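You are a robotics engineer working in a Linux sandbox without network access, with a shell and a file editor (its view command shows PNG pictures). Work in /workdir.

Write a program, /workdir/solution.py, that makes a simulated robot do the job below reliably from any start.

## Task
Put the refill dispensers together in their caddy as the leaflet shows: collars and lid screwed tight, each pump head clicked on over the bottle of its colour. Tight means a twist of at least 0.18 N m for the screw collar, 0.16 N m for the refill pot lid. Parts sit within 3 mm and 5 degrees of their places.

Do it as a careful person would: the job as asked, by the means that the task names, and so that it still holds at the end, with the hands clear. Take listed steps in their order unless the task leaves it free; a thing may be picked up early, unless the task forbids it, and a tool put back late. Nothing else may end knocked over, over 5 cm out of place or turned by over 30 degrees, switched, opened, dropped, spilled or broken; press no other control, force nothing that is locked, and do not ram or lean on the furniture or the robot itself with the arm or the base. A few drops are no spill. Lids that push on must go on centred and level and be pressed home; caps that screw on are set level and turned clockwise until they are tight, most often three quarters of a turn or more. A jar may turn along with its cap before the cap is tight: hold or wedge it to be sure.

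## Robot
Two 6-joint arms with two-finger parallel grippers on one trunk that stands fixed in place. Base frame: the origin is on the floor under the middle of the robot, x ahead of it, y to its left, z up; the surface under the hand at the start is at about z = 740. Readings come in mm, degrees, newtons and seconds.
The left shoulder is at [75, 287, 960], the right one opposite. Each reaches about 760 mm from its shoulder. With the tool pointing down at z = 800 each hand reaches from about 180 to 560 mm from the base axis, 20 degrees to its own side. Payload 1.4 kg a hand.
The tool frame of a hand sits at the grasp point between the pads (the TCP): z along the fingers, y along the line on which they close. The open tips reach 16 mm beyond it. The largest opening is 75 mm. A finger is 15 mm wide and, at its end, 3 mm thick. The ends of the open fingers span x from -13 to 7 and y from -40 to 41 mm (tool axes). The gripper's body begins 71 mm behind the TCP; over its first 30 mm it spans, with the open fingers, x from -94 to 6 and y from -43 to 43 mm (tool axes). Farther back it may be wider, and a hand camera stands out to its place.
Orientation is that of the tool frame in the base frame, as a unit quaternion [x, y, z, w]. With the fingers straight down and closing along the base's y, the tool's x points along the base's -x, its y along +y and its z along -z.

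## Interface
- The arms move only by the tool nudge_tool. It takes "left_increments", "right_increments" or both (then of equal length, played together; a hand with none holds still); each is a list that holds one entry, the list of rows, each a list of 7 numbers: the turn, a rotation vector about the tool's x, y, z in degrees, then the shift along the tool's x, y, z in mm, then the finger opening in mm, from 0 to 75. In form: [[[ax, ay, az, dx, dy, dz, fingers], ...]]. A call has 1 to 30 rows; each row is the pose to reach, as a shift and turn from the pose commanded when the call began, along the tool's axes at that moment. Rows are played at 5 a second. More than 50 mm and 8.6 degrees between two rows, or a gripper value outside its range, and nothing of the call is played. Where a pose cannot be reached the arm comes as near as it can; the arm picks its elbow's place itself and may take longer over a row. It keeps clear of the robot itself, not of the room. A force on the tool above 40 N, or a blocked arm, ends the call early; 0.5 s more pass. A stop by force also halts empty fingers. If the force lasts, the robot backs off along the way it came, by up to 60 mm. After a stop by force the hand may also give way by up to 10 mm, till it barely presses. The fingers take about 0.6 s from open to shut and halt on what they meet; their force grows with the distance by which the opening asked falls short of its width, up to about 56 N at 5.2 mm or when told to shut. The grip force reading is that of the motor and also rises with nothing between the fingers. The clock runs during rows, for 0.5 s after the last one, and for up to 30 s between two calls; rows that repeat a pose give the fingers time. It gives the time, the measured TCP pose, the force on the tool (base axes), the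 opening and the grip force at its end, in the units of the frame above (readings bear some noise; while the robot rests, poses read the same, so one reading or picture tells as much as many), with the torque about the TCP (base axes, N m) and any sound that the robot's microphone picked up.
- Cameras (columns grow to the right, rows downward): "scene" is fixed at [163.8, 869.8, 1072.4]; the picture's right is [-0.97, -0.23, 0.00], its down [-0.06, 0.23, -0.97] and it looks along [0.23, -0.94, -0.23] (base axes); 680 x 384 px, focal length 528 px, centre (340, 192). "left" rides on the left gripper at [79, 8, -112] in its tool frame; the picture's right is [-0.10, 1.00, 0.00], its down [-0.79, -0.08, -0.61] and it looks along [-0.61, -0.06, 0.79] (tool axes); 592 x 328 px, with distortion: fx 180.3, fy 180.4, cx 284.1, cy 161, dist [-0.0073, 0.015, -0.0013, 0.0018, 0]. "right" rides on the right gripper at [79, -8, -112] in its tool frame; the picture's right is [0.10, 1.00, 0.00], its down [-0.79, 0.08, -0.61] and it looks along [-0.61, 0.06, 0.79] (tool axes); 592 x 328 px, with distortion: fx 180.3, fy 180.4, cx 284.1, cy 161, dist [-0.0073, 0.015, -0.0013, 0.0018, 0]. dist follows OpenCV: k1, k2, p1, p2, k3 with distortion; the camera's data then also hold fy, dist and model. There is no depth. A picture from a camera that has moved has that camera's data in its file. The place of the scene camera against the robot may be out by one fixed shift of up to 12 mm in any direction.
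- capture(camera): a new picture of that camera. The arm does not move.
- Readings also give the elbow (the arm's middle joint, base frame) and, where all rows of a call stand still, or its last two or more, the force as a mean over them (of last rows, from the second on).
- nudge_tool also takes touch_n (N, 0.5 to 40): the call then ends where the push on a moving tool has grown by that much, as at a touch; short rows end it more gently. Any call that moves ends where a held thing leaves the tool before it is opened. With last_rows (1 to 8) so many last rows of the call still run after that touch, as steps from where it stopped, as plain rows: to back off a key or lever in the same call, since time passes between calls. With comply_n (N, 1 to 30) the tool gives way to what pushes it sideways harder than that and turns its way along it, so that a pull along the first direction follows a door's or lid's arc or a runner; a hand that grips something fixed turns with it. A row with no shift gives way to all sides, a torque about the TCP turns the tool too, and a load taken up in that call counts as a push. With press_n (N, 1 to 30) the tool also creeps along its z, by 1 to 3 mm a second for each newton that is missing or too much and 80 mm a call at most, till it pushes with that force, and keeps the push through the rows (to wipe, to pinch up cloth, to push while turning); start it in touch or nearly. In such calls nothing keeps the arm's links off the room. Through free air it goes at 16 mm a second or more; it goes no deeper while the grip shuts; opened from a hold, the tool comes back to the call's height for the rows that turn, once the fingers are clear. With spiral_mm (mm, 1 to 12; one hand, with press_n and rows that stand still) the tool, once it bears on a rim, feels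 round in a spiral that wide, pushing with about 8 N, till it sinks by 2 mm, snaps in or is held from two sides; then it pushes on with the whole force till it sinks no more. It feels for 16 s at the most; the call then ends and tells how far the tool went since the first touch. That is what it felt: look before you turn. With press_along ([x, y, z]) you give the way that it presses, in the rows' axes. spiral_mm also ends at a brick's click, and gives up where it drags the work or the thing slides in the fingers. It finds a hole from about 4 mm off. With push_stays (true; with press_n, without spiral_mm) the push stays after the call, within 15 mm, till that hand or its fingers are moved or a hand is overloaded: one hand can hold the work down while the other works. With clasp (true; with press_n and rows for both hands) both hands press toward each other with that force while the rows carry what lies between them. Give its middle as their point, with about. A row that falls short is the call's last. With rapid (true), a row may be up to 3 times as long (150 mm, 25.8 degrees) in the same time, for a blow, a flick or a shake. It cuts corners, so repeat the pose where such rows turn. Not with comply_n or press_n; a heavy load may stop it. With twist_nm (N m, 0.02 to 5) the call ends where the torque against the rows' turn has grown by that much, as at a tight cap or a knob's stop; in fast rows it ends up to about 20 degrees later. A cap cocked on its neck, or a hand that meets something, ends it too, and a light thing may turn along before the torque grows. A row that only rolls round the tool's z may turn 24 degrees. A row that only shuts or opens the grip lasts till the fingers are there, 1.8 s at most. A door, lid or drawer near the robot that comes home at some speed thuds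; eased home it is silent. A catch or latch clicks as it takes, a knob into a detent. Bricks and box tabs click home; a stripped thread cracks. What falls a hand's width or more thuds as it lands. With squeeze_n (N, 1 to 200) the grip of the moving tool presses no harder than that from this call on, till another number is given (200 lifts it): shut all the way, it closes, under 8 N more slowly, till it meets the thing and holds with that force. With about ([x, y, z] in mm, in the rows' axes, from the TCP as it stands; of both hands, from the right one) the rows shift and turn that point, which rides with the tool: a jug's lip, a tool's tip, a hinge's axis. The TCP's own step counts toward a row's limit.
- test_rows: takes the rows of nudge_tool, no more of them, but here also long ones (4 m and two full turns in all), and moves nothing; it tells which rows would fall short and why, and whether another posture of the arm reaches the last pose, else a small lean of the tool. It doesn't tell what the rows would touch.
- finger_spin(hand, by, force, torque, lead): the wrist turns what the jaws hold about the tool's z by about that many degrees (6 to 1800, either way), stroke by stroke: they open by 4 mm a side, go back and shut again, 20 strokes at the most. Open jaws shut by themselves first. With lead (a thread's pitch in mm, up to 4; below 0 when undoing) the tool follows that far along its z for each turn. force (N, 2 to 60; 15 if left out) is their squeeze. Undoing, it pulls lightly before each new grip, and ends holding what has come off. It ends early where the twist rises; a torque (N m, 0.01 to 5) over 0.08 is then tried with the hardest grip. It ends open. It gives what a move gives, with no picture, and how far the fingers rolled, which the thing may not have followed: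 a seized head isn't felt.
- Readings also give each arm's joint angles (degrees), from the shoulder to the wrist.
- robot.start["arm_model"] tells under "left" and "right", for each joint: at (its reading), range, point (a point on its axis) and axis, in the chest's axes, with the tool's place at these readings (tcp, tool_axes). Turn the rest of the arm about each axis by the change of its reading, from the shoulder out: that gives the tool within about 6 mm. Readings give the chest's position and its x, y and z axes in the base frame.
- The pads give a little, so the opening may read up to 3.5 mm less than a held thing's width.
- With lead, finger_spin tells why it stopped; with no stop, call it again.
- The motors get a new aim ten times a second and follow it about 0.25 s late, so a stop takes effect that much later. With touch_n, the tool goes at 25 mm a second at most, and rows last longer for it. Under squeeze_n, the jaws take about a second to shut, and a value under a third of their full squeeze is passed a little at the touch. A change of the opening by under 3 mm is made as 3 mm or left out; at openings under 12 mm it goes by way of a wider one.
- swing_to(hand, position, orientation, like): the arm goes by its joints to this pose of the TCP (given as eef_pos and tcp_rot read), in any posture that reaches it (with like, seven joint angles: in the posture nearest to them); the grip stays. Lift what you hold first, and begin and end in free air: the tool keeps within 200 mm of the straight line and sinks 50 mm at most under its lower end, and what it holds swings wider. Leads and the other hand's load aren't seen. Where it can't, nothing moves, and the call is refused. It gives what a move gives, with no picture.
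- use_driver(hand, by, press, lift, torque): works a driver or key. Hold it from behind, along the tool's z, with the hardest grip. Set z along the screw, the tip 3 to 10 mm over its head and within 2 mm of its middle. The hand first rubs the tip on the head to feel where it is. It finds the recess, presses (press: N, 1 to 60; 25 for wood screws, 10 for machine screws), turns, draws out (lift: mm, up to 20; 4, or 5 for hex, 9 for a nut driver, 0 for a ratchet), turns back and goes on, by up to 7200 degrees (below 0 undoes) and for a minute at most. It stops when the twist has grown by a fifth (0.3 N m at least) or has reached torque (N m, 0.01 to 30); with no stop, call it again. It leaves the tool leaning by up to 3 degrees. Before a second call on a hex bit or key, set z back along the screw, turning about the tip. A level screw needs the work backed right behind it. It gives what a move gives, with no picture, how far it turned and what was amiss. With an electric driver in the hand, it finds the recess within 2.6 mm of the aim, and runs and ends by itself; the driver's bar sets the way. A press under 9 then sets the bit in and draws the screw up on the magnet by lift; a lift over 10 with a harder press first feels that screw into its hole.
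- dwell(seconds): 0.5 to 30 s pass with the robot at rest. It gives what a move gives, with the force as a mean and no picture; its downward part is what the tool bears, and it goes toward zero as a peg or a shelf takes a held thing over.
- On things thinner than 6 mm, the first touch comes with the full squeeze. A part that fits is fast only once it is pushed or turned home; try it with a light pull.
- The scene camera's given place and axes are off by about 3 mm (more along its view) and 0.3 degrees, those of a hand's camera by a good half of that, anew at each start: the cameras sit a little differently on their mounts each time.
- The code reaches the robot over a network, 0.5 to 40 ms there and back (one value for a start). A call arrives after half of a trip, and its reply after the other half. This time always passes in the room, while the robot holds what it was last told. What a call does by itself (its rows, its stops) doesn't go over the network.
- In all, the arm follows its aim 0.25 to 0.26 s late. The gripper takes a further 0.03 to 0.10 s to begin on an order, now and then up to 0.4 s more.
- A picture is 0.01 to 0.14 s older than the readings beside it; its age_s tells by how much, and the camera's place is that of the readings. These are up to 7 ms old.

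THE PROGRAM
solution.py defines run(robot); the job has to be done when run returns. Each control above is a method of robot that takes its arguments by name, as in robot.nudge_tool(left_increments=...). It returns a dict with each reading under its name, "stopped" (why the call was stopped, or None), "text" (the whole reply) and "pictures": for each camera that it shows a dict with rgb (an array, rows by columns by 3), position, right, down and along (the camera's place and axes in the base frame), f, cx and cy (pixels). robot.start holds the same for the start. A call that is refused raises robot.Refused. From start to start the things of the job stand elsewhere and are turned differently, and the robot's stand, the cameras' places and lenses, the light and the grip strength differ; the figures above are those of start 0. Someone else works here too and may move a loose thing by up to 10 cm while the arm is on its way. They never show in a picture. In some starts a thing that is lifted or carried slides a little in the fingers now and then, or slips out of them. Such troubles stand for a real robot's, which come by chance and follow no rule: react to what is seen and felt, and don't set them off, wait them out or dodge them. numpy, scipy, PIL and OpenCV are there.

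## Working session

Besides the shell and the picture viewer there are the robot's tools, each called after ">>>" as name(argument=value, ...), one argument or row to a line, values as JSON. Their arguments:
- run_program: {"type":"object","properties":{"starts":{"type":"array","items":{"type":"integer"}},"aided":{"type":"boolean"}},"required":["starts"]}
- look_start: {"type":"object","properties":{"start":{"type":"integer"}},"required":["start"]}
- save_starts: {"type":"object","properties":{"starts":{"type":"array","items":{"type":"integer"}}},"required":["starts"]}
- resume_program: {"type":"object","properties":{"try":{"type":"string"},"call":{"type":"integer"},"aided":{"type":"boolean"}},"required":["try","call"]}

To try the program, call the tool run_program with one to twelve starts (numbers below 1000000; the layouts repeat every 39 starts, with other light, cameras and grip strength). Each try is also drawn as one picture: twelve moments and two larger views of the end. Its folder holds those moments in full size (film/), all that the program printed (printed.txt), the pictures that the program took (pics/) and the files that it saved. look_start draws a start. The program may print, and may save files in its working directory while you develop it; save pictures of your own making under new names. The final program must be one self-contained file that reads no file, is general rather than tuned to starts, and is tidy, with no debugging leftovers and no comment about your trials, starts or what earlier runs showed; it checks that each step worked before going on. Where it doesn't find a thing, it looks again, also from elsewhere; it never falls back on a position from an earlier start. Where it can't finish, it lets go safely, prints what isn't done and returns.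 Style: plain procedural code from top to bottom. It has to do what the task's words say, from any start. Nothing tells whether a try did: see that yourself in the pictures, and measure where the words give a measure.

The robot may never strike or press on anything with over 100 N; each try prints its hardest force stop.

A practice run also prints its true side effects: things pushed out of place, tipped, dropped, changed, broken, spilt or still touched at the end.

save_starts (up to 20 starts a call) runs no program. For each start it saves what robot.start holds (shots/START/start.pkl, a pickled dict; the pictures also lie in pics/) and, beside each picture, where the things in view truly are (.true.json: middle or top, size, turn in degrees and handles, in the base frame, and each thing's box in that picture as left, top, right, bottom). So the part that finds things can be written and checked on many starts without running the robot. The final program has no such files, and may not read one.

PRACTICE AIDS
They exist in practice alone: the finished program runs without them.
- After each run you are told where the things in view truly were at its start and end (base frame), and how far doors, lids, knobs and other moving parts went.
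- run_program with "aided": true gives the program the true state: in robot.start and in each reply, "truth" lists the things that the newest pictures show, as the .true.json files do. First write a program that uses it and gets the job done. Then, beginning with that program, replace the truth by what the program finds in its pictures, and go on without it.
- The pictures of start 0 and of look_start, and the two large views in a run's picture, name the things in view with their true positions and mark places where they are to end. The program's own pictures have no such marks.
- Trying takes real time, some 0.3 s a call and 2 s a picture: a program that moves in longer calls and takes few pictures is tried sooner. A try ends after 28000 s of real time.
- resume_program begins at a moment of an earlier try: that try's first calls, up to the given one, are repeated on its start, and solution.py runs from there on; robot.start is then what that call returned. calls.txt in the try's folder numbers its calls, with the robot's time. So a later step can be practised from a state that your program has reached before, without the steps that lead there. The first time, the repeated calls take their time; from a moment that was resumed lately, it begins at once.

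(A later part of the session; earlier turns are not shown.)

```bash
cd /workdir; cat src/80_job.py
```

```text
# ---------------------------------------------------------------- the job

COLOURS = ("green", "blue", "pink", "gold")  # of the jars, pocket by pocket
# Heights of a part's foot over the pocket's floor: where it may catch, where it comes to rest, and where it ends.
CATCH = {"bottle": 22, "pot": 22, "insert": 32, "collar": 95, "lid": 56, "head": 122.5}
REST = {"bottle": 0, "pot": 0, "insert": 14, "collar": 88, "lid": 50, "head": 119}
HOME = {"bottle": 0, "pot": 0, "insert": 14, "collar": 82, "lid": 45, "head": 114}
# The heights at which it halts on its way down, and the force with which it is felt in.
HOVER = {"bottle": (47, 27), "pot": (47, 27), "insert": (114, 102, 83, 38), "collar": (138, 126, 112),
         "lid": (78, 62), "head": (147, 129)}
FEEL = {"bottle": 4.5, "pot": 4.5, "insert": 2.5, "collar": 3.5, "lid": 3.5, "head": 2.5}
# Where it is tried in turn, along the camera's view and across it.
TRIALS = ((0, 0), (2.5, 0), (-2.5, 0), (0, 2.2), (0, -2.2), (4.5, 0), (-4.5, 0))


def parts_in(pocket):
    return sorted((thing for thing in S.things if thing.seat is not None and thing.seat[0] == pocket), key=lambda part: part.seat[1])


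def sight_pocket(view, pocket):
    """Measures where the caddy and the jar in a pocket stand; gives the pose of that jar's foot or of the pocket."""
    seen = refit(S.caddy, [view], standing(S.caddy, 3))
    follow_caddy()
    axis = seat_at(pocket, 0)
    for part in parts_in(pocket):
        if (part.kind in JARS or part.kind in ("lid", "collar") and not seen) and refit(part, [view], standing(part, 1)):
            axis[:2, 3], seen = part.T[:2, 3], seen or part.match > 0.6
    if not seen:
        raise Mishap("the caddy is not where it was")
    for part in parts_in(pocket):
        part.T = raised(axis, part.seat[1])
    return axis


def height_over(hand, base):
    return held_pose(hand)[2, 3] - base[2, 3]


def bring_over(hand, pocket, turn):
    """Holds a part high over its pocket, and has the caddy looked for where it is not below."""
    thing = S.holding[hand]
    tops = [part.seat[1] + 2 * middle_of(part.kind)[2] for part in S.things if part.seat is not None]
    for _ in range(3):
        high = drawn_in(hand, seat_at(pocket, max(HOVER[thing.kind][0], max(tops, default=0) + 10)) @ turn @ inverse(thing.held))
        if high is None:
            raise Mishap("the caddy is out of reach")
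        travel(hand, high)
        if refit(S.caddy, [look(hand)], standing(S.caddy, 4), (6, 4, 3, 2, 2)):
            break
        locate_caddy()


def descend(hand, base):
    """Lowers the held part to just over where it may catch; tells whether nothing has held it up."""
    return all(hold_at(hand, raised(base, height), 1.2) for height in HOVER[S.holding[hand].kind][1:])


def feel_in(hand, base):
    """Lowers the held part, circling where it catches; tells whether it has come to rest in its place."""
    kind = S.holding[hand].kind
    catch, rest, force = CATCH[kind], REST[kind], FEEL[kind]
    through = catch - min(3.5, (catch - rest) / 2)
    creep(hand, raised(base, catch - 2) @ inverse(S.holding[hand].held), 2)
    bear(hand, raised(base, catch - 2), force - 1.5)
    note("  touch", difference(held_pose(hand), base))
    for radii in ((0.5, 2.5), (2.5, 4.5)):
        bear(hand, raised(base, catch), force, radii, 3)
        note("  wiggle", difference(held_pose(hand), base))
        if height_over(hand, base) < through:
            break
    height = through + 1
    while rest + 1 < height_over(hand, base) < height - 1:
        height = height_over(hand, base)
        bear(hand, pose([*held_pose(hand)[:2, 3], base[2, 3] + max(height - 6, rest)], base[:3, :3]), force - 0.5, (1, 1), 1)
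        note("  down", difference(held_pose(hand), base))
    return height_over(hand, base) < min(rest + 6, through)


def press_on(hand, base):
    """Sets the held head on its stem and presses where it sinks; tells whether it has snapped on."""
    touch = raised(base, CATCH["head"] - 2)
    creep(hand, touch @ inverse(S.holding[hand].held), 2)
    bear(hand, touch, 1.5)
    note("  touch", difference(held_pose(hand), base))
    top = height_over(hand, base)
    bear(hand, touch, FEEL["head"], (0.5, 2.5), 3)
    note("  wiggle", difference(held_pose(hand), base))
    for force in (8, 13, 17, 21):
        bear(hand, pose([*held_pose(hand)[:2, 3], base[2, 3] + REST["head"]], base[:3, :3]), force)
        note("  press", force, difference(held_pose(hand), base), "snap" in S.reading["text"])
        sunk = top - height_over(hand, base)
        if "snap" in S.reading["text"] or force == 17 and sunk > 8.5:
            return True
        if not 0.17 * force < sunk < 3 + 0.4 * force:
            break
    return False


def check_seat(thing, pocket, height):
    """Looks, if need be also from elsewhere, whether a part sits at this height in its pocket; gives its turn there."""
    thing.seat = pocket, height
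    follow_caddy()
    for angle in (None, 0, 50):
        view = look(S.working) if angle is None else look_at(centre(thing), 170, parts_in(pocket), slant(angle))
        sight_pocket(view, pocket)
        seat = thing.T
        seen = refit(thing, [view], [0.5, 0.5, 3, 1, 1, standing(thing, 2)[5]]) and thing.match > 0.55
        miss, thing.T = difference(thing.T, seat), seat
        note("  seat", seen, miss)
        if seen and abs(miss[2]) < 5:
            return miss[5]
    thing.seat = None
    raise Mishap("it does not sit in its place")


def place_caddy():
    """Stands the caddy where both hands can work on it."""
    if not S.front_known:
        locate_caddy()
        find_front()
        S.front_known = True
    plan = fetch(S.caddy, caddy_places, False)
    set_down(plan.hand, plan.goal, plan.goal)
    locate_caddy()


def put_in(thing, pocket):
    """Puts a jar into its pocket, an insert into its bottle, a cap on its neck or a head on its stem."""
    kind = thing.kind
    plan = fetch(thing, lambda: [(0, seat_at(pocket, REST[kind]))], True)
    hand = plan.hand
    bring_over(hand, pocket, plan.turn)
    for ahead, aside in TRIALS:
        travel(hand, seat_at(pocket, HOVER[kind][0]) @ plan.turn @ inverse(thing.held))
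        base = sight_pocket(check_load(hand), pocket) @ plan.turn
        if descend(hand, base):
            base = sight_pocket(look(hand) if kind == "insert" else check_load(hand), pocket) @ plan.turn
            base = pose(rot_z(bearing(tool(hand)[:, 1]) - 90) @ [ahead, aside, 0]) @ base
            hold_at(hand, raised(base, CATCH[kind] + 3))
            note("  hover", difference(held_pose(hand), base))
            if press_on(hand, base) if kind == "head" else feel_in(hand, base):
                break
        relax(hand)
        withdraw(hand, HOVER[kind][0] - height_over(hand, base))
    else:
        raise Mishap("it does not go in")
    relax(hand)
    thing.seat = pocket, (HOME if kind == "head" else REST)[kind]
    let_go(hand, 55 if kind == "bottle" else 40)


def set_in(thing, pocket):
    """Puts a part in its place unless it is there already, and checks it; gives its turn against that place."""
    if thing.seat is None:
        put_in(thing, pocket)
    return check_seat(thing, *thing.seat)


def screw_on(cap, pocket):
    set_in(cap, pocket)
    screw(cap)
    check_seat(cap, pocket, HOME[cap.kind])


def click_on(head, pocket):
    """Clicks a head on and turns it till its nozzle points to the caddy's front."""
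    for allowed in (2.5, 2.8, 3.1, 3.5):
        askew = set_in(head, pocket)
        if abs(askew) < allowed:
            return
        options = stances(head, [(0, head.T)], True, True)
        if not options:
            break
        hand, grip = min(options, key=lambda option: options[option][0] + 2 * (option[0] != S.working))
        as_it_is = turned(head.T @ grip_pose("head", *grip), head.T[:3, 3], askew * UP)
        travel(hand, raised(as_it_is, 25), 30)
        settle(hand, as_it_is, 0.8)
        shut_on(hand, GRIP["head"][0], 15)
        creep(hand, turned(tool(hand), head.T[:3, 3], -np.sign(askew) * (abs(askew) - 1) * UP))
        relax(hand)
        set_fingers(hand, 30)
        withdraw(hand, 40)
    raise Mishap("its nozzle does not point to the front")


def next_of(kind, colour=None):
    """A part of this kind that is not yet in the caddy; one whose place is known comes first."""
    loose = [thing for thing in S.things if thing.kind == kind and colour in (None, thing.colour) and thing.seat is None]
    return min(loose, key=lambda thing: np.inf if thing.T is None else thing.T[0, 3])


def look_round():
    """Calibrates the arms and finds the furniture and the parts."""
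    views, T = learn_the_arms()
    learn_wood(views)
    S.caddy = new_thing("caddy", T)
    find_furniture(views)
    for T in rack_places():
        new_thing("insert", T, "white")
    kinds = ["bottle"] * 3 + ["pot"] + ["collar"] * 3 + ["lid"] + ["head"] * 3
    find_all([new_thing(kind, None, colour) for kind, colour in zip(kinds, COLOURS + ("gold",) * 4 + COLOURS[:3])], views)


def stand_back():
    """Lets go of what a hand still holds, as low over the table as it can, and parks the hands."""
    for hand in SIDE:
        thing = S.holding[hand]
        if thing is not None:
            thing.T = held_pose(hand)
            for _, T in free_places(thing, thing.T[:3, :3], room_map(thing), 1):
                set_down(hand, T, T)
    if S.working is not None:
        travel(S.working, parking_pose(S.working))


def achieve(what, step, *arguments):
    """Tries a step till it has worked, getting clear and going about it differently after each mishap; tells whether it has."""
    note("STEP", what)
    S.failed = []
    for S.attempt in range(8):
        try:
            S.visited = []
            if S.attempt and S.front_known:
                locate_caddy()
            step(*arguments)
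            return True
        except Mishap as mishap:
            print(f"{what}: {mishap}")
        S.failed += S.visited
        if not any(recover() for _ in range(3)):
            break
    return False


def run(robot):
    begin(robot)
    jars = (("pot", 3), ("bottle", 0), ("bottle", 1), ("bottle", 2))
    steps = [(f"the {COLOURS[pocket]} {kind} into its pocket", set_in, kind, COLOURS[pocket], pocket) for kind, pocket in jars]
    steps += [(f"an insert into the {COLOURS[pocket]} bottle", set_in, "insert", None, pocket) for pocket in range(3)]
    steps += [(f"a collar on the {COLOURS[pocket]} bottle", screw_on, "collar", None, pocket) for pocket in range(3)]
    steps += [(f"the {COLOURS[pocket]} head on its bottle", click_on, "head", COLOURS[pocket], pocket) for pocket in range(3)]
    steps += [("the lid on the pot", screw_on, "lid", None, 3)]
    left = [what for what, *_ in steps]
    if achieve("looking round", look_round) and achieve("the caddy to a handy place", place_caddy):
        for what, step, kind, colour, pocket in steps:
            if not achieve(what, step, next_of(kind, colour), pocket):
                break
            left.remove(what)
    achieve("the hands clear", stand_back)
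    print("Not done: " + "; ".join(left) if left else "All done.")
```

```bash
cd /workdir; cat src/75_screwing.py; cat src/62_looking.py
```

```text
# ---------------------------------------------------------------- screwing

LEAD = 3.0
TIGHT = 0.28  # N m, well above what is asked for and well below what strips a thread
STILL_TIGHT = 0.23  # N m, which a tight cap has to withstand in a fresh grip


def high_grip(cap, yaw, pitch):
    """A grip high on a cap, which keeps the fingertips off the jar's shoulder."""
    return raised(grip_pose(cap.kind, yaw, pitch), (2.5 if cap.kind == "lid" else 1) + pitch / 15)


def stroke_range(hand, cap, pitch):
    """The longest run of grip yaws, in the cap's frame, over which the hand can turn it."""
    outward = bearing(cap.T[:3, 3] - shoulder(hand)) - bearing(cap.T[:, 0])
    runs = [[]]
    for yaw in outward + np.arange(-105, 106, 7.5):
        if stance_cost(hand, cap.T @ high_grip(cap, yaw, pitch), GRIP[cap.kind][0] + 11, 16, stack_at(cap.T)) < 2.5:
            runs[-1].append(yaw)
        else:
            runs.append([])
    run = max(runs, key=len) or [0]
    return run[0], run[-1]


def best_strokes(cap):
    """The hand and pitch that turn the cap farthest in one stroke, and the yaws at the stroke's ends."""
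    options = [(hand, pitch, *stroke_range(hand, cap, pitch)) for hand in SIDE for pitch in (0, 8, 15, 22, 30)]
    hand, pitch, last, first = max(options, key=lambda o: min(o[3] - o[2], 150) - 1.5 * o[1] + 20 * (o[0] == S.working) - 200 * (o[3] - o[2] < 20))
    if first - last < 20:
        raise Mishap("no hand can turn it there")
    return hand, pitch, last, first


def arc(hand, cap, pitch, start, end, step, force=0.0):
    """The joints that take the hand round the cap's axis between two yaws, pushing down with a force."""
    rows = []
    for yaw in np.linspace(start, end, int(abs(end - start) / step) + 2)[1:]:
        grip = high_grip(cap, yaw, pitch)
        q = joints_at(hand, cap.T @ grip)
        rows.append(q + lead_for(hand, q, -UP * force, inverse(grip)[:3, 3]))
    return rows


def yaw_on(hand, cap, near):
    """The hand's yaw in the cap's frame."""
    return near + wrap(bearing((inverse(cap.T) @ tool(hand))[:, 1]) - 90 - near)


def twist_of(hand):
    """The clockwise twist with which the hand turns, without the joints' friction."""
    return S.reading[hand + "_ft_torque"][2] - 0.04


def tighten(hand, cap, pitch, yaw, last, twist):
    """Turns on in small steps, pressing down so that the caddy stays; tells whether the cap got tight."""
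    firm = 0
    while yaw - 4 > last - 8 and firm < 2:
        rows = arc(hand, cap, pitch, yaw, yaw - 3.6, 1.5, 10.0)
        play(hand, rows + rows[-1:])
        yaw = yaw_on(hand, cap, yaw)
        note("   tighten", round(yaw, 1), round(twist_of(hand), 2), S.reading[hand + "_ft_torque"])
        firm += twist_of(hand) > twist
    return firm == 2


def screw(cap):
    """Turns a cap that sits on its neck clockwise, stroke by stroke, till a fresh grip finds it tight."""
    hand, pitch, last, first = best_strokes(cap)
    note("  strokes", hand, pitch, round(last), round(first))
    size, turn, tight = GRIP[cap.kind][0], 0.0, False
    travel(hand, raised(cap.T @ high_grip(cap, first, pitch), 30), size + 11)
    sight_pocket(look(hand), cap.seat[0])
    while turn < 1400:
        settle(hand, cap.T @ high_grip(cap, first, pitch), 1.0, tries=3)
        shut_on(hand, size, 200)
        yaw, twist = first, STILL_TIGHT if tight else TIGHT
        if not tight:
            rows = arc(hand, cap, pitch, first, last, 7 if turn < 400 else 4, 2.5)
            tight = play(hand, rows + rows[-1:], twist_nm=0.15) or twist_of(hand) > 0.15
            yaw = yaw_on(hand, cap, (first + last) / 2)
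            note("  stroke", round(turn + first - yaw), tight, round(twist_of(hand), 2), difference(tool(hand), cap.T @ high_grip(cap, yaw, pitch))[:3], width(hand))
        if tight:
            tight = tighten(hand, cap, pitch, yaw, last, twist)
            yaw = yaw_on(hand, cap, yaw)
            note("  tightened", round(turn + first - yaw), round(first - yaw), tight)
        turn += first - yaw
        height = max(cap.seat[1] - LEAD * (first - yaw) / 360, HOME[cap.kind])
        cap.T, cap.seat = raised(cap.T, height - cap.seat[1]), (cap.seat[0], height)
        relax(hand)
        set_fingers(hand, size + 11)
        if tight and first - yaw < 12:
            withdraw(hand, 45)
            return
        play(hand, arc(hand, cap, pitch, yaw, first, 8))
    raise Mishap("it turns without getting tight")
# ---------------------------------------------------------------- looking closely

def hidden_share(eye, target, blinds):
    """How much of what lies round a point these things hide from an eye."""
    points = target + 8 * np.vstack([np.eye(3), -np.eye(3)])
    return np.any([is_hidden(apply(inverse(b.T), eye), apply(inverse(b.T), points), b.kind, 3) for b in blinds], 0).mean()


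def viewpoint(target, distance, skip=(), direction=None):
    """The best hand and pose for a picture of a point, if asked from a direction; and how bad they are."""
    best = np.inf, None, None
    blinds = [thing for thing in things_of("rack", *RESTS) if thing not in skip]
    hands = [hand for hand in SIDE if S.holding[hand] is None]
    for hand, yaw, pitch, lean, extra in itertools.product(hands, (0, -35, 35, -70, 70), (12, 25, 0, 38, 50), (19, 7), (0, 35, 70)):
        R = tool_axes(bearing(target - shoulder(hand)) + yaw, pitch)
        ray = R @ rot_y(-lean) @ UP
        eye = target - (distance + extra) * ray
        cost = 0.5 * (hand != S.working) + (extra / 40) ** 2 + 4 * (pitch > 40)
        cost += 12 * (1 + ray @ direction) if direction is not None else (yaw / 90) ** 2 + ((pitch + lean - 30) / 25) ** 2
        T = pose(eye - R @ MOUNT[hand][:3, 3], R)
        if cost < best[0] and (cost := cost + stance_cost(hand, T, 75, 0, wanted=35)) < best[0]:
            best = min(best, (cost + 8 * hidden_share(eye, target, blinds), hand, T), key=lambda option: option[0])
    return best


def look_at(target, distance, skip=(), direction=None):
    _, hand, T = viewpoint(target, distance, skip, direction)
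    if hand is None:
        raise Mishap("no hand can get a view of the place")
    travel(hand, T, 75)
    return look(hand)


def slant(angle):
    """The direction of a camera that looks down at a slant, from the robot's side or by an angle beside it."""
    return unit(UP - 0.6 * heading(angle))


def standing(thing, loose, upward=0.3):
    """The freedoms of a thing that stands on something."""
    is_round = thing.kind in ("lid", "collar", "insert") and abs(thing.T[2, 2]) > 0.9
    return [loose, loose, upward, 0.1, 0.1, 0.01 if is_round else loose * (3 if thing.kind == "head" else 1)]


def refit(thing, views, spread, reaches=(4, 3, 2, 2), scatter=0.0, about=None):
    """Fits a thing anew near where it is thought to be; tells whether the views bear that out, None where they hide it."""
    others = [other for other in things_of("rack", *RESTS) if other is not thing]
    shifts = [np.zeros(3)] + [scatter * heading(angle) for angle in range(0, 360, 60) if scatter]
    yaws = (0, -8, 8) if thing.kind in ("head", *JARS) and spread[5] > 2 else (0,)
    starts = [moved(thing.T, np.r_[shift, 0, 0, yaw]) for shift in shifts for yaw in yaws]
    fits = [fit_edges(thing, T, views, spread, reaches, others, SWELL[thing.kind], about) for T in starts]
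    fit = max(fits, key=lambda fit: fit.match - 0.012 * np.linalg.norm(difference(fit.T, thing.T) * [1, 1, 1, 0, 0, 0.5 * (thing.kind in JARS)]))
    note("  refit", thing.kind, fit.count, round(fit.match, 2), round(fit.size, 3), difference(fit.T, thing.T))
    if fit.count < 12:
        return None
    if fit.match < (0.55 if thing.kind in ("caddy", "rack") else 0.45):
        return False
    thing.T, thing.match = fit.T, fit.match
    if thing is S.caddy:
        follow_caddy()
    return True


def rack_places():
    return [S.rack.T @ pose([along, 0, 10]) for along in RACK_HOLES]


def in_rack(thing):
    return thing.kind == "insert" and thing.seat is None and thing.T is not None and thing.T[2, 2] > 0.9


def loose_parts():
    return [thing for thing in S.things if thing.colour and thing.seat is None and thing.held is None and not in_rack(thing)]


def resight(thing, views, loose, reaches=(4, 3, 2, 2), scatter=0.0):
    """Like refit for a thing that stands about; an insert in the rack is placed by the rack."""
    if in_rack(thing):
        rack, board = S.rack, things_of("board")[0]
        rack.T = board.T @ pose([0, RACK_Y, BOARD_TOP])
        if refit(rack, views[-1:], [4, 4, 1, 0.2, 0.2, 2], (6, 4, 3, 2, 2), 6):
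            board.T = pose([*apply(rack.T, [0, -RACK_Y, 0])[:2], TABLE], rot_z(bearing(rack.T[:, 0])))
            S.bay.T = rack.T
            for insert in filter(in_rack, things_of("insert")):
                insert.T = min(rack_places(), key=lambda T: np.linalg.norm((T - insert.T)[:3, 3]))
            sight = pose(thing.T[:3, 3], rot_z(bearing((thing.T - views[-1].camera)[:, 3])))
            return refit(thing, views, [0.3, 1.5, 0.3, 0.1, 0.1, 0.01], (3, 2, 2), about=sight)
    is_grazing = unit(views[-1].camera[:3, 3] - centre(thing))[2] < 0.45
    return refit(thing, views, standing(thing, loose, 1.5 if is_grazing else 0.3), reaches, scatter)


def sweeps(last):
    """Ever more pictures in which to look for a thing: round its last place, then all over the table."""
    if last is not None:
        yield [look_at(last, 300, direction=slant(angle)) for angle in (-50, 50)]
    board, tray = things_of("board")[0], things_of("tray")[0]
    sides = [(board, -1), (tray, 1)] if last is None or last[1] < 0 else [(tray, 1), (board, -1)]
    for near, side in sides:
        yield [look_at(near.T[:3, 3] + [x, side * y, 0], 270, direction=unit(UP - [0.4, 0, 0]))
               for x, y in ((-90, 110), (150, 90), (150, -90), (-90, -110), (-60, -280), (120, -280))]


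def locate(thing):
    """Finds a loose thing from close by, and looks farther round where it is not at its last place."""
    last, views = None if thing.T is None else centre(thing), []
    distance = 190 + np.linalg.norm(extent(thing.kind)[1])
    for direction in () if last is None else (None, slant(-45), slant(45)) if in_rack(thing) else (None,):
        views.append(look_at(last, distance, [thing], direction))
        if in_rack(thing) and resight(thing, views[-1:], 3, scatter=4):
            return
    if views and find(thing, views, last) and thing.score > 1.5 and thing.T[2, 2] > 0.9:
        return
    all_views = []
    for views in itertools.chain([views] if views else [], sweeps(last)):
        all_views += views
        if find(thing, views):
            place = centre(thing)
            close = [look_at(place, distance, [thing], slant(angle)) for angle in (-45, 45)]
            if find(thing, close, place):
                return
    find_all([part for part in loose_parts() if part.colour == thing.colour], all_views)
    raise Mishap("it is not to be seen")


def follow_caddy():
    """Moves what sits in the caddy along with it."""
    for thing in S.things:
        if thing.seat is not None:
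            thing.T = seat_at(*thing.seat)


def seat_at(pocket, height):
    return S.caddy.T @ seat_pose(pocket, height)


def likely_caddies(views):
    """Poses near which the views may show the caddy, going by its empty pockets and by the colours of its jars."""
    jars, yaw = [jar for jar in things_of(*JARS) if jar.seat], bearing(S.caddy.T[:, 0])
    guesses = [pose(T[:3, 3], rot_z(yaw + wrap(bearing(T[:, 0]) - yaw, 180))) @ pose([along, 0, 0])
               for view in views if len(jars) < 3 for _, T in caddy_guesses(view)[:2] for along in (0, -62, 62)]
    layers = []
    for jar in jars:
        share, x = share_maps(views, (jar.colour,), jar.T[2, 3] + SOLIDS[jar.kind][0][2][2])[0], POCKETS[jar.seat[0]]
        layers += [(share, x - 20, x + 20, -20, 20, 2), (share, x - 32, x + 32, -32, 32, -0.7)]
    if layers:
        T = best_patch(layers, yaw + np.arange(-60, 61, 4), True)
        guesses += [T] + [moved(T, np.r_[size * heading(angle), 0, 0, 0]) for size in (9, 18) for angle in range(0, 360, 45)]
    return guesses


def locate_caddy():
    """Finds the caddy from close by, and looks farther round where it is not at its last place."""
    caddy, inside = S.caddy, [thing for thing in S.things if thing.seat]
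    enough = 0.75 - 0.035 * min(len(inside), 4)

    def shows(view):
        return refit(caddy, [view], standing(caddy, 5), (6, 4, 3, 2, 2)) and caddy.match > enough

    first = look_at(centre(caddy), 260, inside + [caddy])
    if shows(first):
        return
    for views in itertools.chain([[first]], sweeps(centre(caddy))):
        fits = [fit_edges(caddy, T, views, standing(caddy, 10), (7, 5, 3, 2, 2), inside) for T in likely_caddies(views)]
        best = max(fits, key=lambda fit: fit.match * (fit.count > 60))
        note("  caddy search", len(views), best.count, best.match, difference(best.T, caddy.T))
        if best.match > enough and best.count > 60:
            caddy.T = best.T
            follow_caddy()
            if shows(look_at(centre(caddy), 260, inside + [caddy])):
                return
    raise Mishap("the caddy is not to be seen")


def lettering(view, side):
    """How much more fine detail the middle of a long side of the caddy has than the wood round it."""
    along, up = np.meshgrid(np.arange(-60, 60.1, 0.5), np.arange(4, 26.1, 0.5))
    face = apply(S.caddy.T, np.stack([along, np.full_like(along, 38 * side), up], -1))
    light = np.log(sample(view.image.mean(2), project(view.lens, view.camera, face), cv2.INTER_CUBIC).clip(0) + 4)
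    detail = np.abs(cv2.GaussianBlur(light, (0, 0), 1.5, sigmaY=2.5) - cv2.GaussianBlur(light, (0, 0), 6, sigmaY=2.5))
    band = np.abs(up - 15) < 5
    return np.percentile(detail[band & (np.abs(along) < 26)], 75) / np.percentile(detail[np.abs(along) > 32], 75)


def find_front():
    """Tells the caddy's front by its logo, and turns its pose round where that is on the other side."""
    caddy, votes = S.caddy, []
    faces = [(side, apply(caddy.T, [0, 38 * side, 15]), unit(1.3 * side * caddy.T[:3, 1] + UP)) for side in (-1, 1)]
    side, middle, direction = min(faces, key=lambda face: viewpoint(face[1], 150, [caddy], face[2])[0])
    for turn in (0, -25, 25):
        view = look_at(middle, 150, [caddy], rot_z(turn) @ direction)
        if not refit(caddy, [view], standing(caddy, 5), (6, 4, 3, 2, 2)):
            raise Mishap("it is not where it was")
        votes.append(np.log(lettering(view, side) / 1.7))
        note("  lettering", side, np.exp(votes[-1]) * 1.7)
        if abs(sum(votes)) > 0.35:
            break
    if (sum(votes) > 0) == (side > 0):
        caddy.T = caddy.T @ pose([0, 0, 0], rot_z(180))
```

```bash
cd /workdir; cat src/65_grips.py; cat dev/x_drop.py; cat dev/build.py; cat dev/x_full.py
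```

```text
# ---------------------------------------------------------------- choosing grips

# Width, height of the pads' middle over the foot, and how far that point lies beyond the TCP.
GRIP = {"bottle": (40, 60, 0), "pot": (40, 35, 7), "lid": (43.4, 11, 8), "collar": (30, 11.5, 8),
        "head": (18, 11.5, 8), "insert": (12, 97, 8), "caddy": (21, 23, 6)}
# From what height a thing is taken, and from what height it is put.
RISE = {"bottle": (60, 45), "pot": (50, 45), "lid": (45, 30), "collar": (45, 50), "head": (45, 30),
        "insert": (95, 100), "caddy": (45, 20)}
# After what turn about its axis a thing looks the same, as far as grips go.
PERIOD = {"bottle": 90, "pot": 90, "lid": 15, "collar": 15, "insert": 15, "head": 360, "caddy": 360}
ENDWISE = (0, 13.5, 166.5, 180, 193.5, 346.5)  # grips on a head from its back to the tip of its nozzle


def grips(kind, rolls):
    """The grips on a kind of thing, as the hand's yaw, pitch and roll in the thing's frame."""
    yaws = {"caddy": (90, 270), "head": (65, 90, 115, 262, 270, 278) + ENDWISE}.get(kind, range(0, 360, PERIOD[kind]))
    low, high = {"caddy": (7.5, 45), "insert": (-45, 60)}.get(kind, (-180, 180))
    return itertools.product(yaws, np.arange(low, high, 7.5), rolls)


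def is_endwise(kind, yaw):
    return kind == "head" and yaw in ENDWISE


def grip_width(kind, yaw):
    return 35 if is_endwise(kind, yaw) else GRIP[kind][0]


@functools.lru_cache(None)
def grip_pose(kind, yaw, pitch, roll=0):
    """The tool's pose in the frame of a thing that it grips."""
    _, height, beyond = GRIP[kind]
    R = tool_axes(yaw, pitch, roll)
    if is_endwise(kind, yaw):
        return pose([0, -8.5, 11 if 40 < pitch < 75 else 13.5] - R @ [0, 0, 7 if abs(pitch) < 40 else 11], R)
    return pose(height * UP - beyond * R[:, 2], R)


def sinking(T, size, opening):
    """By how much a pose has to be raised for the fingers to stay off the ground between two openings."""
    balls = np.vstack([gripper_balls(round(gap)) for gap in (size, (size + opening) / 2, opening)])
    return max(2.2 - headroom(placed(T, balls[balls[:, 3] == 0])), 0)


def stack_at(T):
    """The things that stand on the upright axis through pose T."""
    return [thing for thing in things_of(*RESTS) if np.linalg.norm((thing.T - T)[:2, 3]) < 8]


def stances(thing, places, putting, seated=False, rolls=(0,), ignored=()):
    """For each hand and grip, the cheapest of the places (cost, pose) at which it can take or put the thing."""
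    kind, best = thing.kind, {}
    for extra, T in sorted(places, key=lambda place: place[0]):
        skip = [thing, *ignored] + (stack_at(T) if seated else []) + ([S.rack, S.bay] if kind == "insert" and T[2, 2] > 0.9 else [])
        for grip in grips(kind, rolls):
            yaw, pitch, roll = grip
            P, size, endwise = T @ grip_pose(kind, *grip), grip_width(kind, yaw), is_endwise(kind, yaw)
            if P[2, 2] > -0.55 or abs(P[2, 1]) > 0.1 + abs(roll) / 57 or seated and endwise:
                continue
            base = extra + ((180 - tilt_of(P)) / 28) ** 2 + (roll / 12) ** 2
            base += 1.5 * np.cos(np.radians(yaw)) ** 2 * seated
            base += endwise * (2 + (yaw % 180 > 0) + 8 * (P[2, 0] < -0.45 and not putting))
            base += seated * (max(abs(pitch) - (15 if kind == "head" else 22.5), 0) / 5) ** 2
            hands = [hand for hand in SIDE if base < best.get((hand, grip), (np.inf,))[0] and joint_room(joints_at(hand, P)) > 3]
            opening, allowed = size + (10 if putting else 17), 9 if putting or endwise and T[2, 2] < 0.9 else 5.5
            sink = sinking(P, size, opening) if hands and P[2, 3] < TABLE + 45 else 0
            for hand in hands if sink < (allowed if putting or abs(T[2, 2]) < 0.9 else 10.5) else ():
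                known = best.get((hand, grip), (np.inf,))[0]
                cost = base + (2.4 * sink / allowed) ** 2 + stance_cost(hand, raised(P, sink), opening, RISE[kind][putting], skip)
                if cost < known and not putting and kind != "insert":
                    eye = (P @ MOUNT[hand])[:3, 3]
                    cost += sum(1.5 * hidden_share(eye + UP * z, apply(T, middle_of(kind)), [S.rack]) for z in (0, 12, 45))
                if cost < known:
                    best[hand, grip] = cost, T
    return best


def in_the_way(thing):
    """The loose part that most hinders the grip that would else be best for a thing, or None."""
    loose = [other for other in loose_parts() if other is not thing and other.T is not None]
    takes = stances(thing, [(0, thing.T)], False, ignored=loose)
    if not takes:
        return None
    grip = min(takes, key=lambda take: takes[take][0])[1]
    balls = placed(thing.T @ grip_pose(thing.kind, *grip), gripper_balls(round(grip_width(thing.kind, grip[0]) + 17)))
    return min((other for other in loose if gap_to(other, balls) < 12), key=lambda other: gap_to(other, balls), default=None)


def endings(kind, puts, slack=(0,), known=()):
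    """For each way to hold a thing, the cheapest of these puts and those known; it may be let go askew by the slack."""
    ends = dict(known)
    for ((hand, put), (cost, T)), askew in itertools.product(puts.items(), slack):
        key, end = (hand, put[0] % PERIOD[kind], wrap(put[1] + askew), put[2]), (cost + (askew / 7) ** 2, put, T)
        ends[key] = min(ends.get(key, end), end, key=lambda option: option[0])
    return ends


def link(kind, takes, ends):
    """The cheapest way to take and put with one grip."""
    plan = SimpleNamespace(cost=np.inf)
    for (hand, take), (cost, _) in takes.items():
        more, put, T = ends.get((hand, take[0] % PERIOD[kind], *take[1:]), (np.inf, None, None))
        if cost + more < plan.cost:
            plan = SimpleNamespace(cost=cost + more, hand=hand, take=take, put=put, goal=T,
                                   turn=grip_pose(kind, *put) @ inverse(grip_pose(kind, *take)))
    return plan


def room_map(skip):
    """For each cell of the table, how far it is to the nearest thing or edge."""
    free = S.table.astype(np.uint8)
    for thing in things_of("tray", "board", "leaflet", "wall", "rack", *RESTS):
        for points in hulls(thing.kind) if thing is not skip else ():
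            cells = cv2.convexHull(np.round((apply(thing.T, points)[:, 1::-1] - [YS[0], XS[0]]) / CELL).astype(np.int32))
            cv2.drawContours(free, [cells], 0, 0, 1 if thing.kind in ("tray", "board") else -1)
    return CELL * cv2.distanceTransform(free, cv2.DIST_L2, 5)


def room_for(kind, R, spots, room):
    """How much room a thing, turned by R, has on each of the spots."""
    points = spots[:, None] + ((thing_balls(kind)[:, :3] - middle_of(kind)) @ R.T)[:, :2]
    return sample(room, (points[..., ::-1] - [YS[0], XS[0]]) / CELL).min(1)


def free_places(thing, R, room, count):
    """Places (cost, pose) in easy reach where the thing, turned by R, has room to rest."""
    spots = np.array(list(itertools.product(range(270, 520, 15), range(-480, 481, 15))), float)
    gaps = room_for(thing.kind, R, spots, room)
    costs = (np.maximum(45 - gaps, 0) / 16) ** 2 + np.where(gaps > 9, 0, np.inf)
    costs += (np.linalg.norm(spots - centre(thing)[:2], axis=1) / 300) ** 2
    costs += np.min([((np.linalg.norm(spots - shoulder(hand)[:2], axis=1) - 350) / 70) ** 2 for hand in SIDE], 0)
    places = []
    while len(places) < count and costs.min() < np.inf:
        spot = spots[costs.argmin()]
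        places.append((costs.min(), resting(thing.kind, R, spot)))
        costs[np.linalg.norm(spots - spot, axis=1) < 70] = np.inf
    return places


def plan_relay(thing, takes, ends):
    """The best move to another place on the table, counting the moves that take the thing on from there.

    A small thing that stands far out may be taken with the fingers leaning sideways.
    """
    kind, room, best, rolls = thing.kind, room_map(thing), SimpleNamespace(cost=np.inf), (0,)
    if kind in ("lid", "collar", "head") and abs(thing.T[2, 2]) > 0.9 and all(cost > 6 for cost, _ in takes.values()):
        rolls = (0, -8, 8, -16, 16)
        takes = stances(thing, [(0, thing.T)], False, rolls=rolls)
    for rest in sorted(RESTS[kind], key=lambda R: -R[2, 2]):
        if takes and rest[2, 2] > thing.T[2, 2] - 0.2:
            yaws = range(0, PERIOD[kind] if abs(rest[2, 2]) > 0.9 else 360, 30)
            places = [(cost + 2 + link(kind, stances(thing, [(0, T)], False), ends).cost, T)
                      for yaw in yaws for cost, T in free_places(thing, rot_z(yaw) @ rest, room, 3)]
            puts = stances(thing, [place for place in places if place[0] < best.cost], True, rolls=rolls)
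            slack = (0,) if kind == "caddy" else (0, -7.5, 7.5, -15, 15)
            best = min(best, link(kind, takes, endings(kind, puts, slack)), key=lambda plan: plan.cost)
            ends = endings(kind, puts, slack, () if kind == "collar" else ends)
    return best


def plan_drag(thing):
    """The best hand, first pose and pull for shut fingertips that lean in from the robot's side over a thing's far edge."""
    best, points = (np.inf, None, None, None), placed(thing.T, thing_balls(thing.kind))
    for hand, aside, length in itertools.product(SIDE, (0, -15, 15, -30, 30, -45, 45), (35, 55, 75, 95)):
        outward = (centre(thing) - shoulder(hand))[:2]
        course = bearing(outward) + aside
        pull = -length * heading(course)
        way = np.vstack([points + np.r_[share * pull * (1 - 10 / length), 0] for share in (0.25, 0.5, 0.75, 1)])
        base = (aside / 30) ** 2 + (length / 60) ** 2 + (max(np.linalg.norm(outward) - length - 420, 0) / 25) ** 2
        base += (max(35 - gap_to(S.bay, way[-len(points):]), 0) / 12) ** 2 + (max(8 - clearance(way, [thing, S.bay]), 0) / 4) ** 2
        base += length * (ground_at(way[:, :3], 3).max() > ground_at(centre(thing)))
        far = ((points[:, :3] - centre(thing)) @ heading(course)).max()
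        for spin, lean, beyond in itertools.product((-90, 90), (45, 52, 58, 64), (11, 8, 5, 1)):
            R = tool_axes(course, lean) @ rot_z(spin)
            T = pose(np.r_[centre(thing)[:2], points[:, 2].max() + 3] + (far + beyond) * heading(course) - 16 * R[:, 2], R)
            cost = base + (lean / 40) ** 2 + ((11 - beyond) / 2) ** 2
            for share, rise, skip in ((0, 4, [thing, S.bay]), (0.5, 4, [thing, S.bay]), (1, 30, [thing])):
                cost += stance_cost(hand, pose(share * pull) @ T, 0, rise, skip, 8) if cost < best[0] else 0
            best = min(best, (cost, hand, T, pull), key=lambda option: option[0])
    return best


def caddy_places():
    """Places (cost, pose) for the caddy at which both hands can work on it."""
    room, places = room_map(S.caddy), []
    spots = np.array(list(itertools.product(range(300, 481, 15), range(-150, 166, 15))), float)
    for yaw in range(0, 181, 10):
        pockets = spots[:, None] + np.outer(POCKETS, heading(yaw)[:2])
        left, right = (np.linalg.norm(pockets - shoulder(hand)[:2], axis=2) for hand in SIDE)
        costs = (np.maximum(np.c_[right[:, :3] - 400, left[:, :3] - 460, left[:, 3] - 420], 0) ** 2).sum(1) / 40 ** 2
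        costs += (np.maximum(320 - pockets[..., 0], 0) ** 2).sum(1) / 25 ** 2 + 2 * np.cos(np.radians(yaw)) ** 2
        gaps = room_for("caddy", rot_z(yaw), spots, room)
        costs += (np.maximum(35 - gaps, 0) / 14) ** 2
        places += [(cost, pose([*spot, TABLE], rot_z(yaw))) for cost, spot, gap in zip(costs, spots, gaps) if gap > 11]
    return sorted(places, key=lambda place: place[0])[:10]
# development only: lets go of a part on the way, to exercise the recovery
_play=play; DROP=dict(plan=None)
def play(hand,joints,opening=None,wait=0,**options):
    if DROP['plan'] is None:
        rng=np.random.default_rng(int(abs(sum(S.robot.start['left_joint angles'])*1000+sum(S.robot.start['right_wrist_force'])*77+np.asarray(S.robot.start['pictures']['left']['rgb']).sum())))
        kinds=rng.permutation(['bottle','pot','insert','collar','head','lid'])[:2]
        DROP['plan']={k:[int(rng.integers(1,4 if k not in('pot','lid') else 2)),rng.choice([0.08,0.15,0.3,0.5])] for k in kinds}; print('drops',DROP['plan'])
    th=S.holding[hand]
    if th is not None and th.kind in DROP['plan'] and len(joints)>14 and not options and S.opening[hand]==0 and np.linalg.norm(difference(forward(hand,joints[-1]),forward(hand,S.aim[hand]))[:2])>60:
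        p=DROP['plan'][th.kind]; p[0]-=1
        if p[0]==0:
            _play(hand,joints[:max(int(p[1]*len(joints)),1)]); print('DROP',th.kind,held_pose(hand)[:3,3])
            _play(hand,[S.aim[hand]]*2,min(width(hand)+9,75)); _play(hand,[S.aim[hand]]*4,0)
    return _play(hand,joints,opening,wait,**options)
"""build.py [extra files...] : solution.py = src/*.py + extras"""
import glob,sys
out=''.join(open(f).read().rstrip('\n')+'\n\n\n' for f in sorted(glob.glob('/workdir/src/*.py'))+sys.argv[1:]).rstrip('\n')+'\n'
compile(out,'solution.py','exec'); open('/workdir/solution.py','w').write(out); print(len(out.split('\n')),'lines')
import builtins, traceback
_lines=[]
def print(*w):
    s=f'[{len(LOG)}] '+' '.join(str(x) for x in w).replace('np.float64','').replace('array','')
    open('full.txt','a').write(s+'\n')
    if not str(w[0]).startswith((' ','STEP','calib','==')): builtins.print(s[:200])
def note(*w):
    if w[0]=='STEP': checkpoint(w[1])
    print(*w)
    if w[0] in('  refit','  load','  shut','  seat') and LOG[-1].get('truth'):
        pass
_run=run
def run(robot):
    try: _run(Spy(robot))
    except Exception: print('CRASH',traceback.format_exc()[-900:]); builtins.print(traceback.format_exc()[-700:])
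    finally: dump(things=S.things)
```

```bash
cd /workdir; grep -n -B12 -A6 "press 17" runs/049_start51/full.txt | cut -c1-170 | head -90; cat dev/calls.py
```

```text
389-[630]   refit caddy 332 0.82 0.0 [ 1.54  0.27  0.01 -0.01  0.08  0.04]
390-[632]   load head 39 0.8 -0.017 [-0.03 -0.06 -0.    0.    0.02  0.05] 16.5
391-[632]   refit caddy 334 0.86 0.0 [-0.23 -0.03  0.02 -0.02  0.06  0.04]
392-[632]   refit bottle 67 0.88 0.019 [-0.15 -0.09  0.04 -0.   -0.02 -1.2 ]
393-[635]   load head 39 0.78 -0.02 [ 0.03 -0.03 -0.04 -0.    0.02  0.02] 16.5
394-[635]   refit caddy 326 0.84 -0.001 [ 0.04 -0.08 -0.08 -0.04  0.07 -0.09]
395-[635]   refit bottle 67 0.94 0.025 [-0.32 -0.13  0.06  0.01 -0.01 -1.05]
396-[636]   hover [  0.2    0.52 125.71   0.07  -0.01   0.07]
397-[638]   touch [ -0.43  -0.02 121.14   0.13   0.02   0.09]
398-[639]   wiggle [ -0.52   0.53 120.23   0.04   0.25   0.06]
399-[640]   press 8 [ -1.69  -0.28 118.19   0.17   0.3   -0.  ] False
400-[641]   press 13 [ -2.63  -0.05 116.4    0.21   0.2   -0.13] False
401:[642]   press 17 [ -3.13  -0.2  112.53  -0.03   0.38  -0.09] True
402-[646]   refit caddy 336 0.86 0.001 [-0.93  0.11  0.08 -0.02  0.06  0.19]
403-[646]   refit bottle 67 0.85 0.023 [-0.22 -0.3   0.05  0.   -0.01 -0.67]
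404-[646]   refit head 70 0.82 -0.014 [-0.17 -0.04  2.45 -0.   -0.28 -0.43]
405-[646]   seat True [-0.17 -0.04  2.45 -0.   -0.28 -0.43]
406-[646] == checkpoint 646 the blue head on its bottle 102
407-[646] STEP the blue head on its bottle
--
419-[667]   refit caddy 370 0.85 -0.001 [-0.63  0.75 -0.09 -0.03 -0.09 -0.3 ]
420-[669]   load head 50 0.87 -0.016 [-0.02  0.2  -0.01 -0.06  0.02  0.31] 16.9
421-[669]   refit caddy 381 0.83 -0.001 [-0.07  0.18 -0.06 -0.   -0.07  0.04]
422-[669]   refit bottle 69 0.98 0.004 [-0.23  0.02 -0.    0.03  0.01 -0.75]
423-[671]   load head 50 0.89 -0.015 [-0.02 -0.01 -0.01 -0.05  0.02  0.27] 16.9
424-[671]   refit caddy 383 0.87 -0.001 [ 0.46 -0.21 -0.07 -0.04 -0.07 -0.03]
425-[671]   refit bottle 69 0.97 0.001 [-0.36 -0.   -0.01  0.01  0.01 -0.67]
426-[673]   hover [  0.36  -0.24 126.12  -0.06  -0.08   0.28]
427-[675]   touch [  0.39  -0.04 120.18  -0.16   0.04  -0.  ]
428-[676]   wiggle [  0.55  -0.38 119.45  -0.15  -0.09   0.06]
429-[677]   press 8 [  0.49  -0.55 117.85  -0.15  -0.1    0.06] False
430-[678]   press 13 [  0.4   -0.78 115.49  -0.42   0.11   0.15] False
431:[679]   press 17 [  0.36  -1.43 111.54  -0.45  -0.01   0.05] True
432-[683]   refit caddy 391 0.84 0.0 [-0.4   0.4   0.01  0.01 -0.04  0.1 ]
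433-[683]   refit bottle 69 0.98 0.003 [-0.3  -0.11 -0.01  0.02  0.02 -0.83]
434-[683]   refit head 70 0.97 -0.006 [ 0.03 -0.36 -0.27 -0.05 -0.12  1.34]
435-[683]   seat True [ 0.03 -0.36 -0.27 -0.05 -0.12  1.34]
436-[683] == checkpoint 683 the pink head on its bottle 106
437-[683] STEP the pink head on its bottle
--
459-[730]   refit caddy 295 0.8 -0.001 [-0.84  0.18 -0.06 -0.05  0.02 -0.06]
460-[732]   load head 41 0.97 -0.012 [ 0.13 -0.07  0.04 -0.   -0.02 -0.04] 16.5
461-[732]   refit caddy 297 0.79 -0.0 [-0.07  0.22 -0.01 -0.05  0.01 -0.03]
462-[732]   refit bottle 16 1.0 -0.009 [-0.35  0.02 -0.02 -0.   -0.   -0.02]
463-[738]   load head 40 0.95 -0.011 [ 0.07  0.01  0.02  0.   -0.01 -0.04] 16.5
464-[738]   refit caddy 292 0.78 -0.0 [-0.47 -0.31 -0.01 -0.03  0.01  0.03]
465-[738]   refit bottle 24 1.0 0.001 [-0.43 -0.04 -0.01  0.   -0.   -0.22]
466-[741]   hover [  0.22  -0.79 126.17  -0.04  -0.05  -0.29]
467-[743]   touch [  3.12  -1.68 121.51   0.19  -0.45   0.08]
468-[744]   wiggle [  3.27  -1.8  121.18   0.23  -0.41   0.15]
469-[745]   press 8 [  5.25  -2.   119.54   0.53  -0.34   0.14] False
470-[746]   press 13 [  5.83  -1.84 119.2    0.71  -0.16  -0.02] False
471:[747]   press 17 [  6.14  -1.64 118.31   0.81  -0.18  -0.04] False
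472-[748]   press 21 [  6.47  -1.7  117.81   0.9    0.01  -0.13] False
473-[752]   load head 40 0.92 -0.012 [ 0.05 -0.01  0.02  0.    0.   -0.04] 16.5
474-[752]   refit caddy 294 0.77 0.001 [ 0.89  0.22  0.07 -0.    0.02  0.05]
475-[752]   refit bottle 17 1.0 -0.003 [-0.3  -0.26 -0.01  0.   -0.    0.07]
476-[756]   load head 40 0.92 -0.008 [-0.01  0.05  0.    0.01  0.02 -0.05] 16.5
477-[756]   refit caddy 289 0.8 0.001 [-0.17  0.16  0.06  0.04  0.03  0.03]
478-[756]   refit bottle 25 1.0 0.005 [-0.49 -0.35  0.    0.   -0.   -0.12]
479-[763]   hover [  1.67  -0.77 126.42  -0.08  -0.33  -0.03]
480-[765]   touch [  3.4   -1.08 121.64   0.18  -0.3   -0.  ]
481-[766]   wiggle [  3.26  -1.88 121.12   0.35  -0.2    0.13]
482-[767]   press 8 [  4.66  -1.5  119.65   0.57  -0.32  -0.04] False
483-[768]   press 13 [  4.82  -1.22 118.81   0.74  -0.05  -0.23] False
484:[769]   press 17 [  5.    -1.15 118.3    0.86   0.06  -0.21] False
485-[770]   press 21 [  5.35  -1.05 117.93   0.9   -0.07  -0.16] False
486-[774]   load head 40 0.92 -0.005 [-0.03 -0.04 -0.01  0.    0.03 -0.06] 16.5
487-[774]   refit caddy 294 0.84 0.001 [ 0.61 -0.13  0.05  0.01  0.01  0.02]
488-[774]   refit bottle 19 0.94 -0.003 [-0.23 -0.66 -0.01  0.01 -0.    0.15]
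489-[778]   load head 40 0.95 -0.007 [-0.01  0.01 -0.    0.01  0.02 -0.07] 16.5
490-[778]   refit caddy 292 0.79 0.0 [-0.65 -0.05  0.03  0.05  0.02 -0.08]
491-[778]   refit bottle 24 1.0 -0.002 [-0.14 -0.39 -0.01  0.01 -0.    0.25]
492-[783]   hover [  1.12  -0.46 126.35  -0.05  -0.12  -0.1 ]
493-[785]   touch [  3.82  -1.92 122.04   0.08  -0.49   0.25]
494-[786]   wiggle [  4.34  -1.09 119.67   0.32  -0.42  -0.08]
495-[787]   press 8 [  7.24  -0.71 116.73   0.65  -0.76  -0.32] False
496-[788]   press 13 [  8.11  -0.71 114.65   1.04  -0.14  -0.51] False
497:[789]   press 17 [  8.2   -0.27 113.34   1.2   -0.01  -0.64] False
498-[793]   refit caddy 320 0.8 -0.0 [ 0.44  0.02 -0.02 -0.02 -0.02  0.07]
499-[793]   refit bottle 22 0.91 -0.012 [ 0.48 -0.3  -0.01  0.    0.01  0.17]
500-[793]   refit head 71 0.83 0.035 [-0.36 -0.41 -2.61  0.27 -0.67 -2.32]
501-[793]   seat True [-0.36 -0.41 -2.61  0.27 -0.67 -2.32]
502-[793] == checkpoint 793 the lid on the pot 114
503-[793] STEP the lid on the pot
"""calls.py run first last [-q] [-c names]: readings of the calls"""
import sys,pickle,numpy as np
np.set_printoptions(precision=1,suppress=True,linewidth=200)
D=pickle.load(open(f'/workdir/runs/{sys.argv[1]}/log.pkl','rb'))
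for l in D['log'][int(sys.argv[2])-1:int(sys.argv[3])]:
    if l['call']=='capture':
        if '-c' in sys.argv: print(l['n'],'capture',[(t['name'][-8:],t['centre'],t['yaw'],t['tilt']) for t in l.get('truth') or [] if any(k in t['name'] for k in sys.argv[sys.argv.index('-c')+1].split(','))])
        continue
    if l['call']=='nudge_tool': h=[k for k in l['args'] if 'incr' in k][0].split('_')[0]; r=np.array(l['args'][h+'_increments'][0])
    else: h=l['args'].get('hand','right'); r=[l['call']]
    print(l['n'],h[0],len(r),r[-1],'|',np.array(l[h+'_eef_pos']),np.array(l[h+'_wrist_force']),l[h+'_width'],np.delete(l[h+'_joint angles'],2).round() if '-q' in sys.argv else '',[x[:230] for x in l['text'].split('\n') if not x.startswith(('time','left_','right_','chest')) and 'allow a turn' not in x] or '')
```

```bash
cd /workdir; for s in 52 64; do echo == $s; grep -n -A28 "DROP bottle" runs/049_start$s/full.txt | cut -c1-190 | head -42; done
```

```text
== 52
70:[130] DROP bottle [556.77 189.15 784.25]
71-[134]   refit caddy 54 0.31 0.0 [ 1.27 -4.44  0.02  0.    0.   -1.69]
72-[137]   refit caddy 221 0.51 0.001 [-4.8  -0.32  0.13  0.02 -0.03  1.05]
73-[137]   caddy search 1 206 0.938212636174356 [-18.7    2.66   0.41   0.18   0.02  -7.32]
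74-[139]   refit caddy 220 0.95 0.001 [-0.04  0.45  0.06  0.06  0.02  0.1 ]
75-[142]   refit caddy 47 0.98 -0.0 [-0.66 -1.59 -0.02 -0.01 -0.   -0.24]
76-[143] the green bottle into its pocket: something is in the way
77-[147]   load bottle 81 0.31 -0.016 [-0.04 -0.64  0.04 -0.09  0.02  0.06] 20.3
78-[148] getting clear: something is in the way
79-[151] getting clear: something is in the way
80-[154] getting clear: something is in the way
81-[154] == checkpoint 154 the hands clear 60
82-[154] STEP the hands clear
83-[155] the hands clear: something is in the way
84-[158] getting clear: something is in the way
85-[161] getting clear: something is in the way
86-[164] getting clear: something is in the way
87-[164] Not done: the green bottle into its pocket; the blue bottle into its pocket; the pink bottle into its pocket; an insert into the green bottle; an insert into the blue bottle; an ins
== 64
98:[168] DROP bottle [507.41 339.79 785.68]
99-[172]   refit caddy 337 0.83 -0.0 [ 0.02 -0.33 -0.02 -0.08 -0.08  0.63]
100-[174]   load bottle 84 0.51 0.011 [-0.29 -0.01 -0.05  0.15  0.15  0.07] 21.2
101-[174]   refit caddy 322 0.88 -0.002 [-0.25  0.82 -0.18 -0.06 -0.09  0.05]
102-[177] the blue bottle into its pocket: something is in the way
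103-[181]   load bottle 84 0.48 0.001 [-0.22 -0.04 -0.02 -0.05  0.19  0.04] 21.2
104-[182] getting clear: something is in the way
105-[186]   load bottle 84 0.45 0.01 [-0.   -0.34  0.03 -0.06  0.03  0.08] 21.2
106-[187] getting clear: something is in the way
107-[191]   load bottle 83 0.52 0.014 [ 0.08 -0.15  0.05  0.06 -0.03  0.05] 21.2
108-[192] getting clear: something is in the way
109-[192] == checkpoint 192 the hands clear 60
110-[192] STEP the hands clear
111-[194]   load bottle 83 0.49 0.012 [0.01 0.04 0.04 0.07 0.03 0.04] 21.2
112-[195] the hands clear: something is in the way
113-[199]   load bottle 83 0.48 0.013 [-0.13  0.15  0.06  0.    0.06  0.01] 21.2
114-[200] getting clear: something is in the way
115-[203] getting clear: something is in the way
116-[206] getting clear: something is in the way
117-[206] Not done: the blue bottle into its pocket; the pink bottle into its pocket; an insert into the green bottle; an insert into the blue bottle; an insert into the pink bottle; a colla
```

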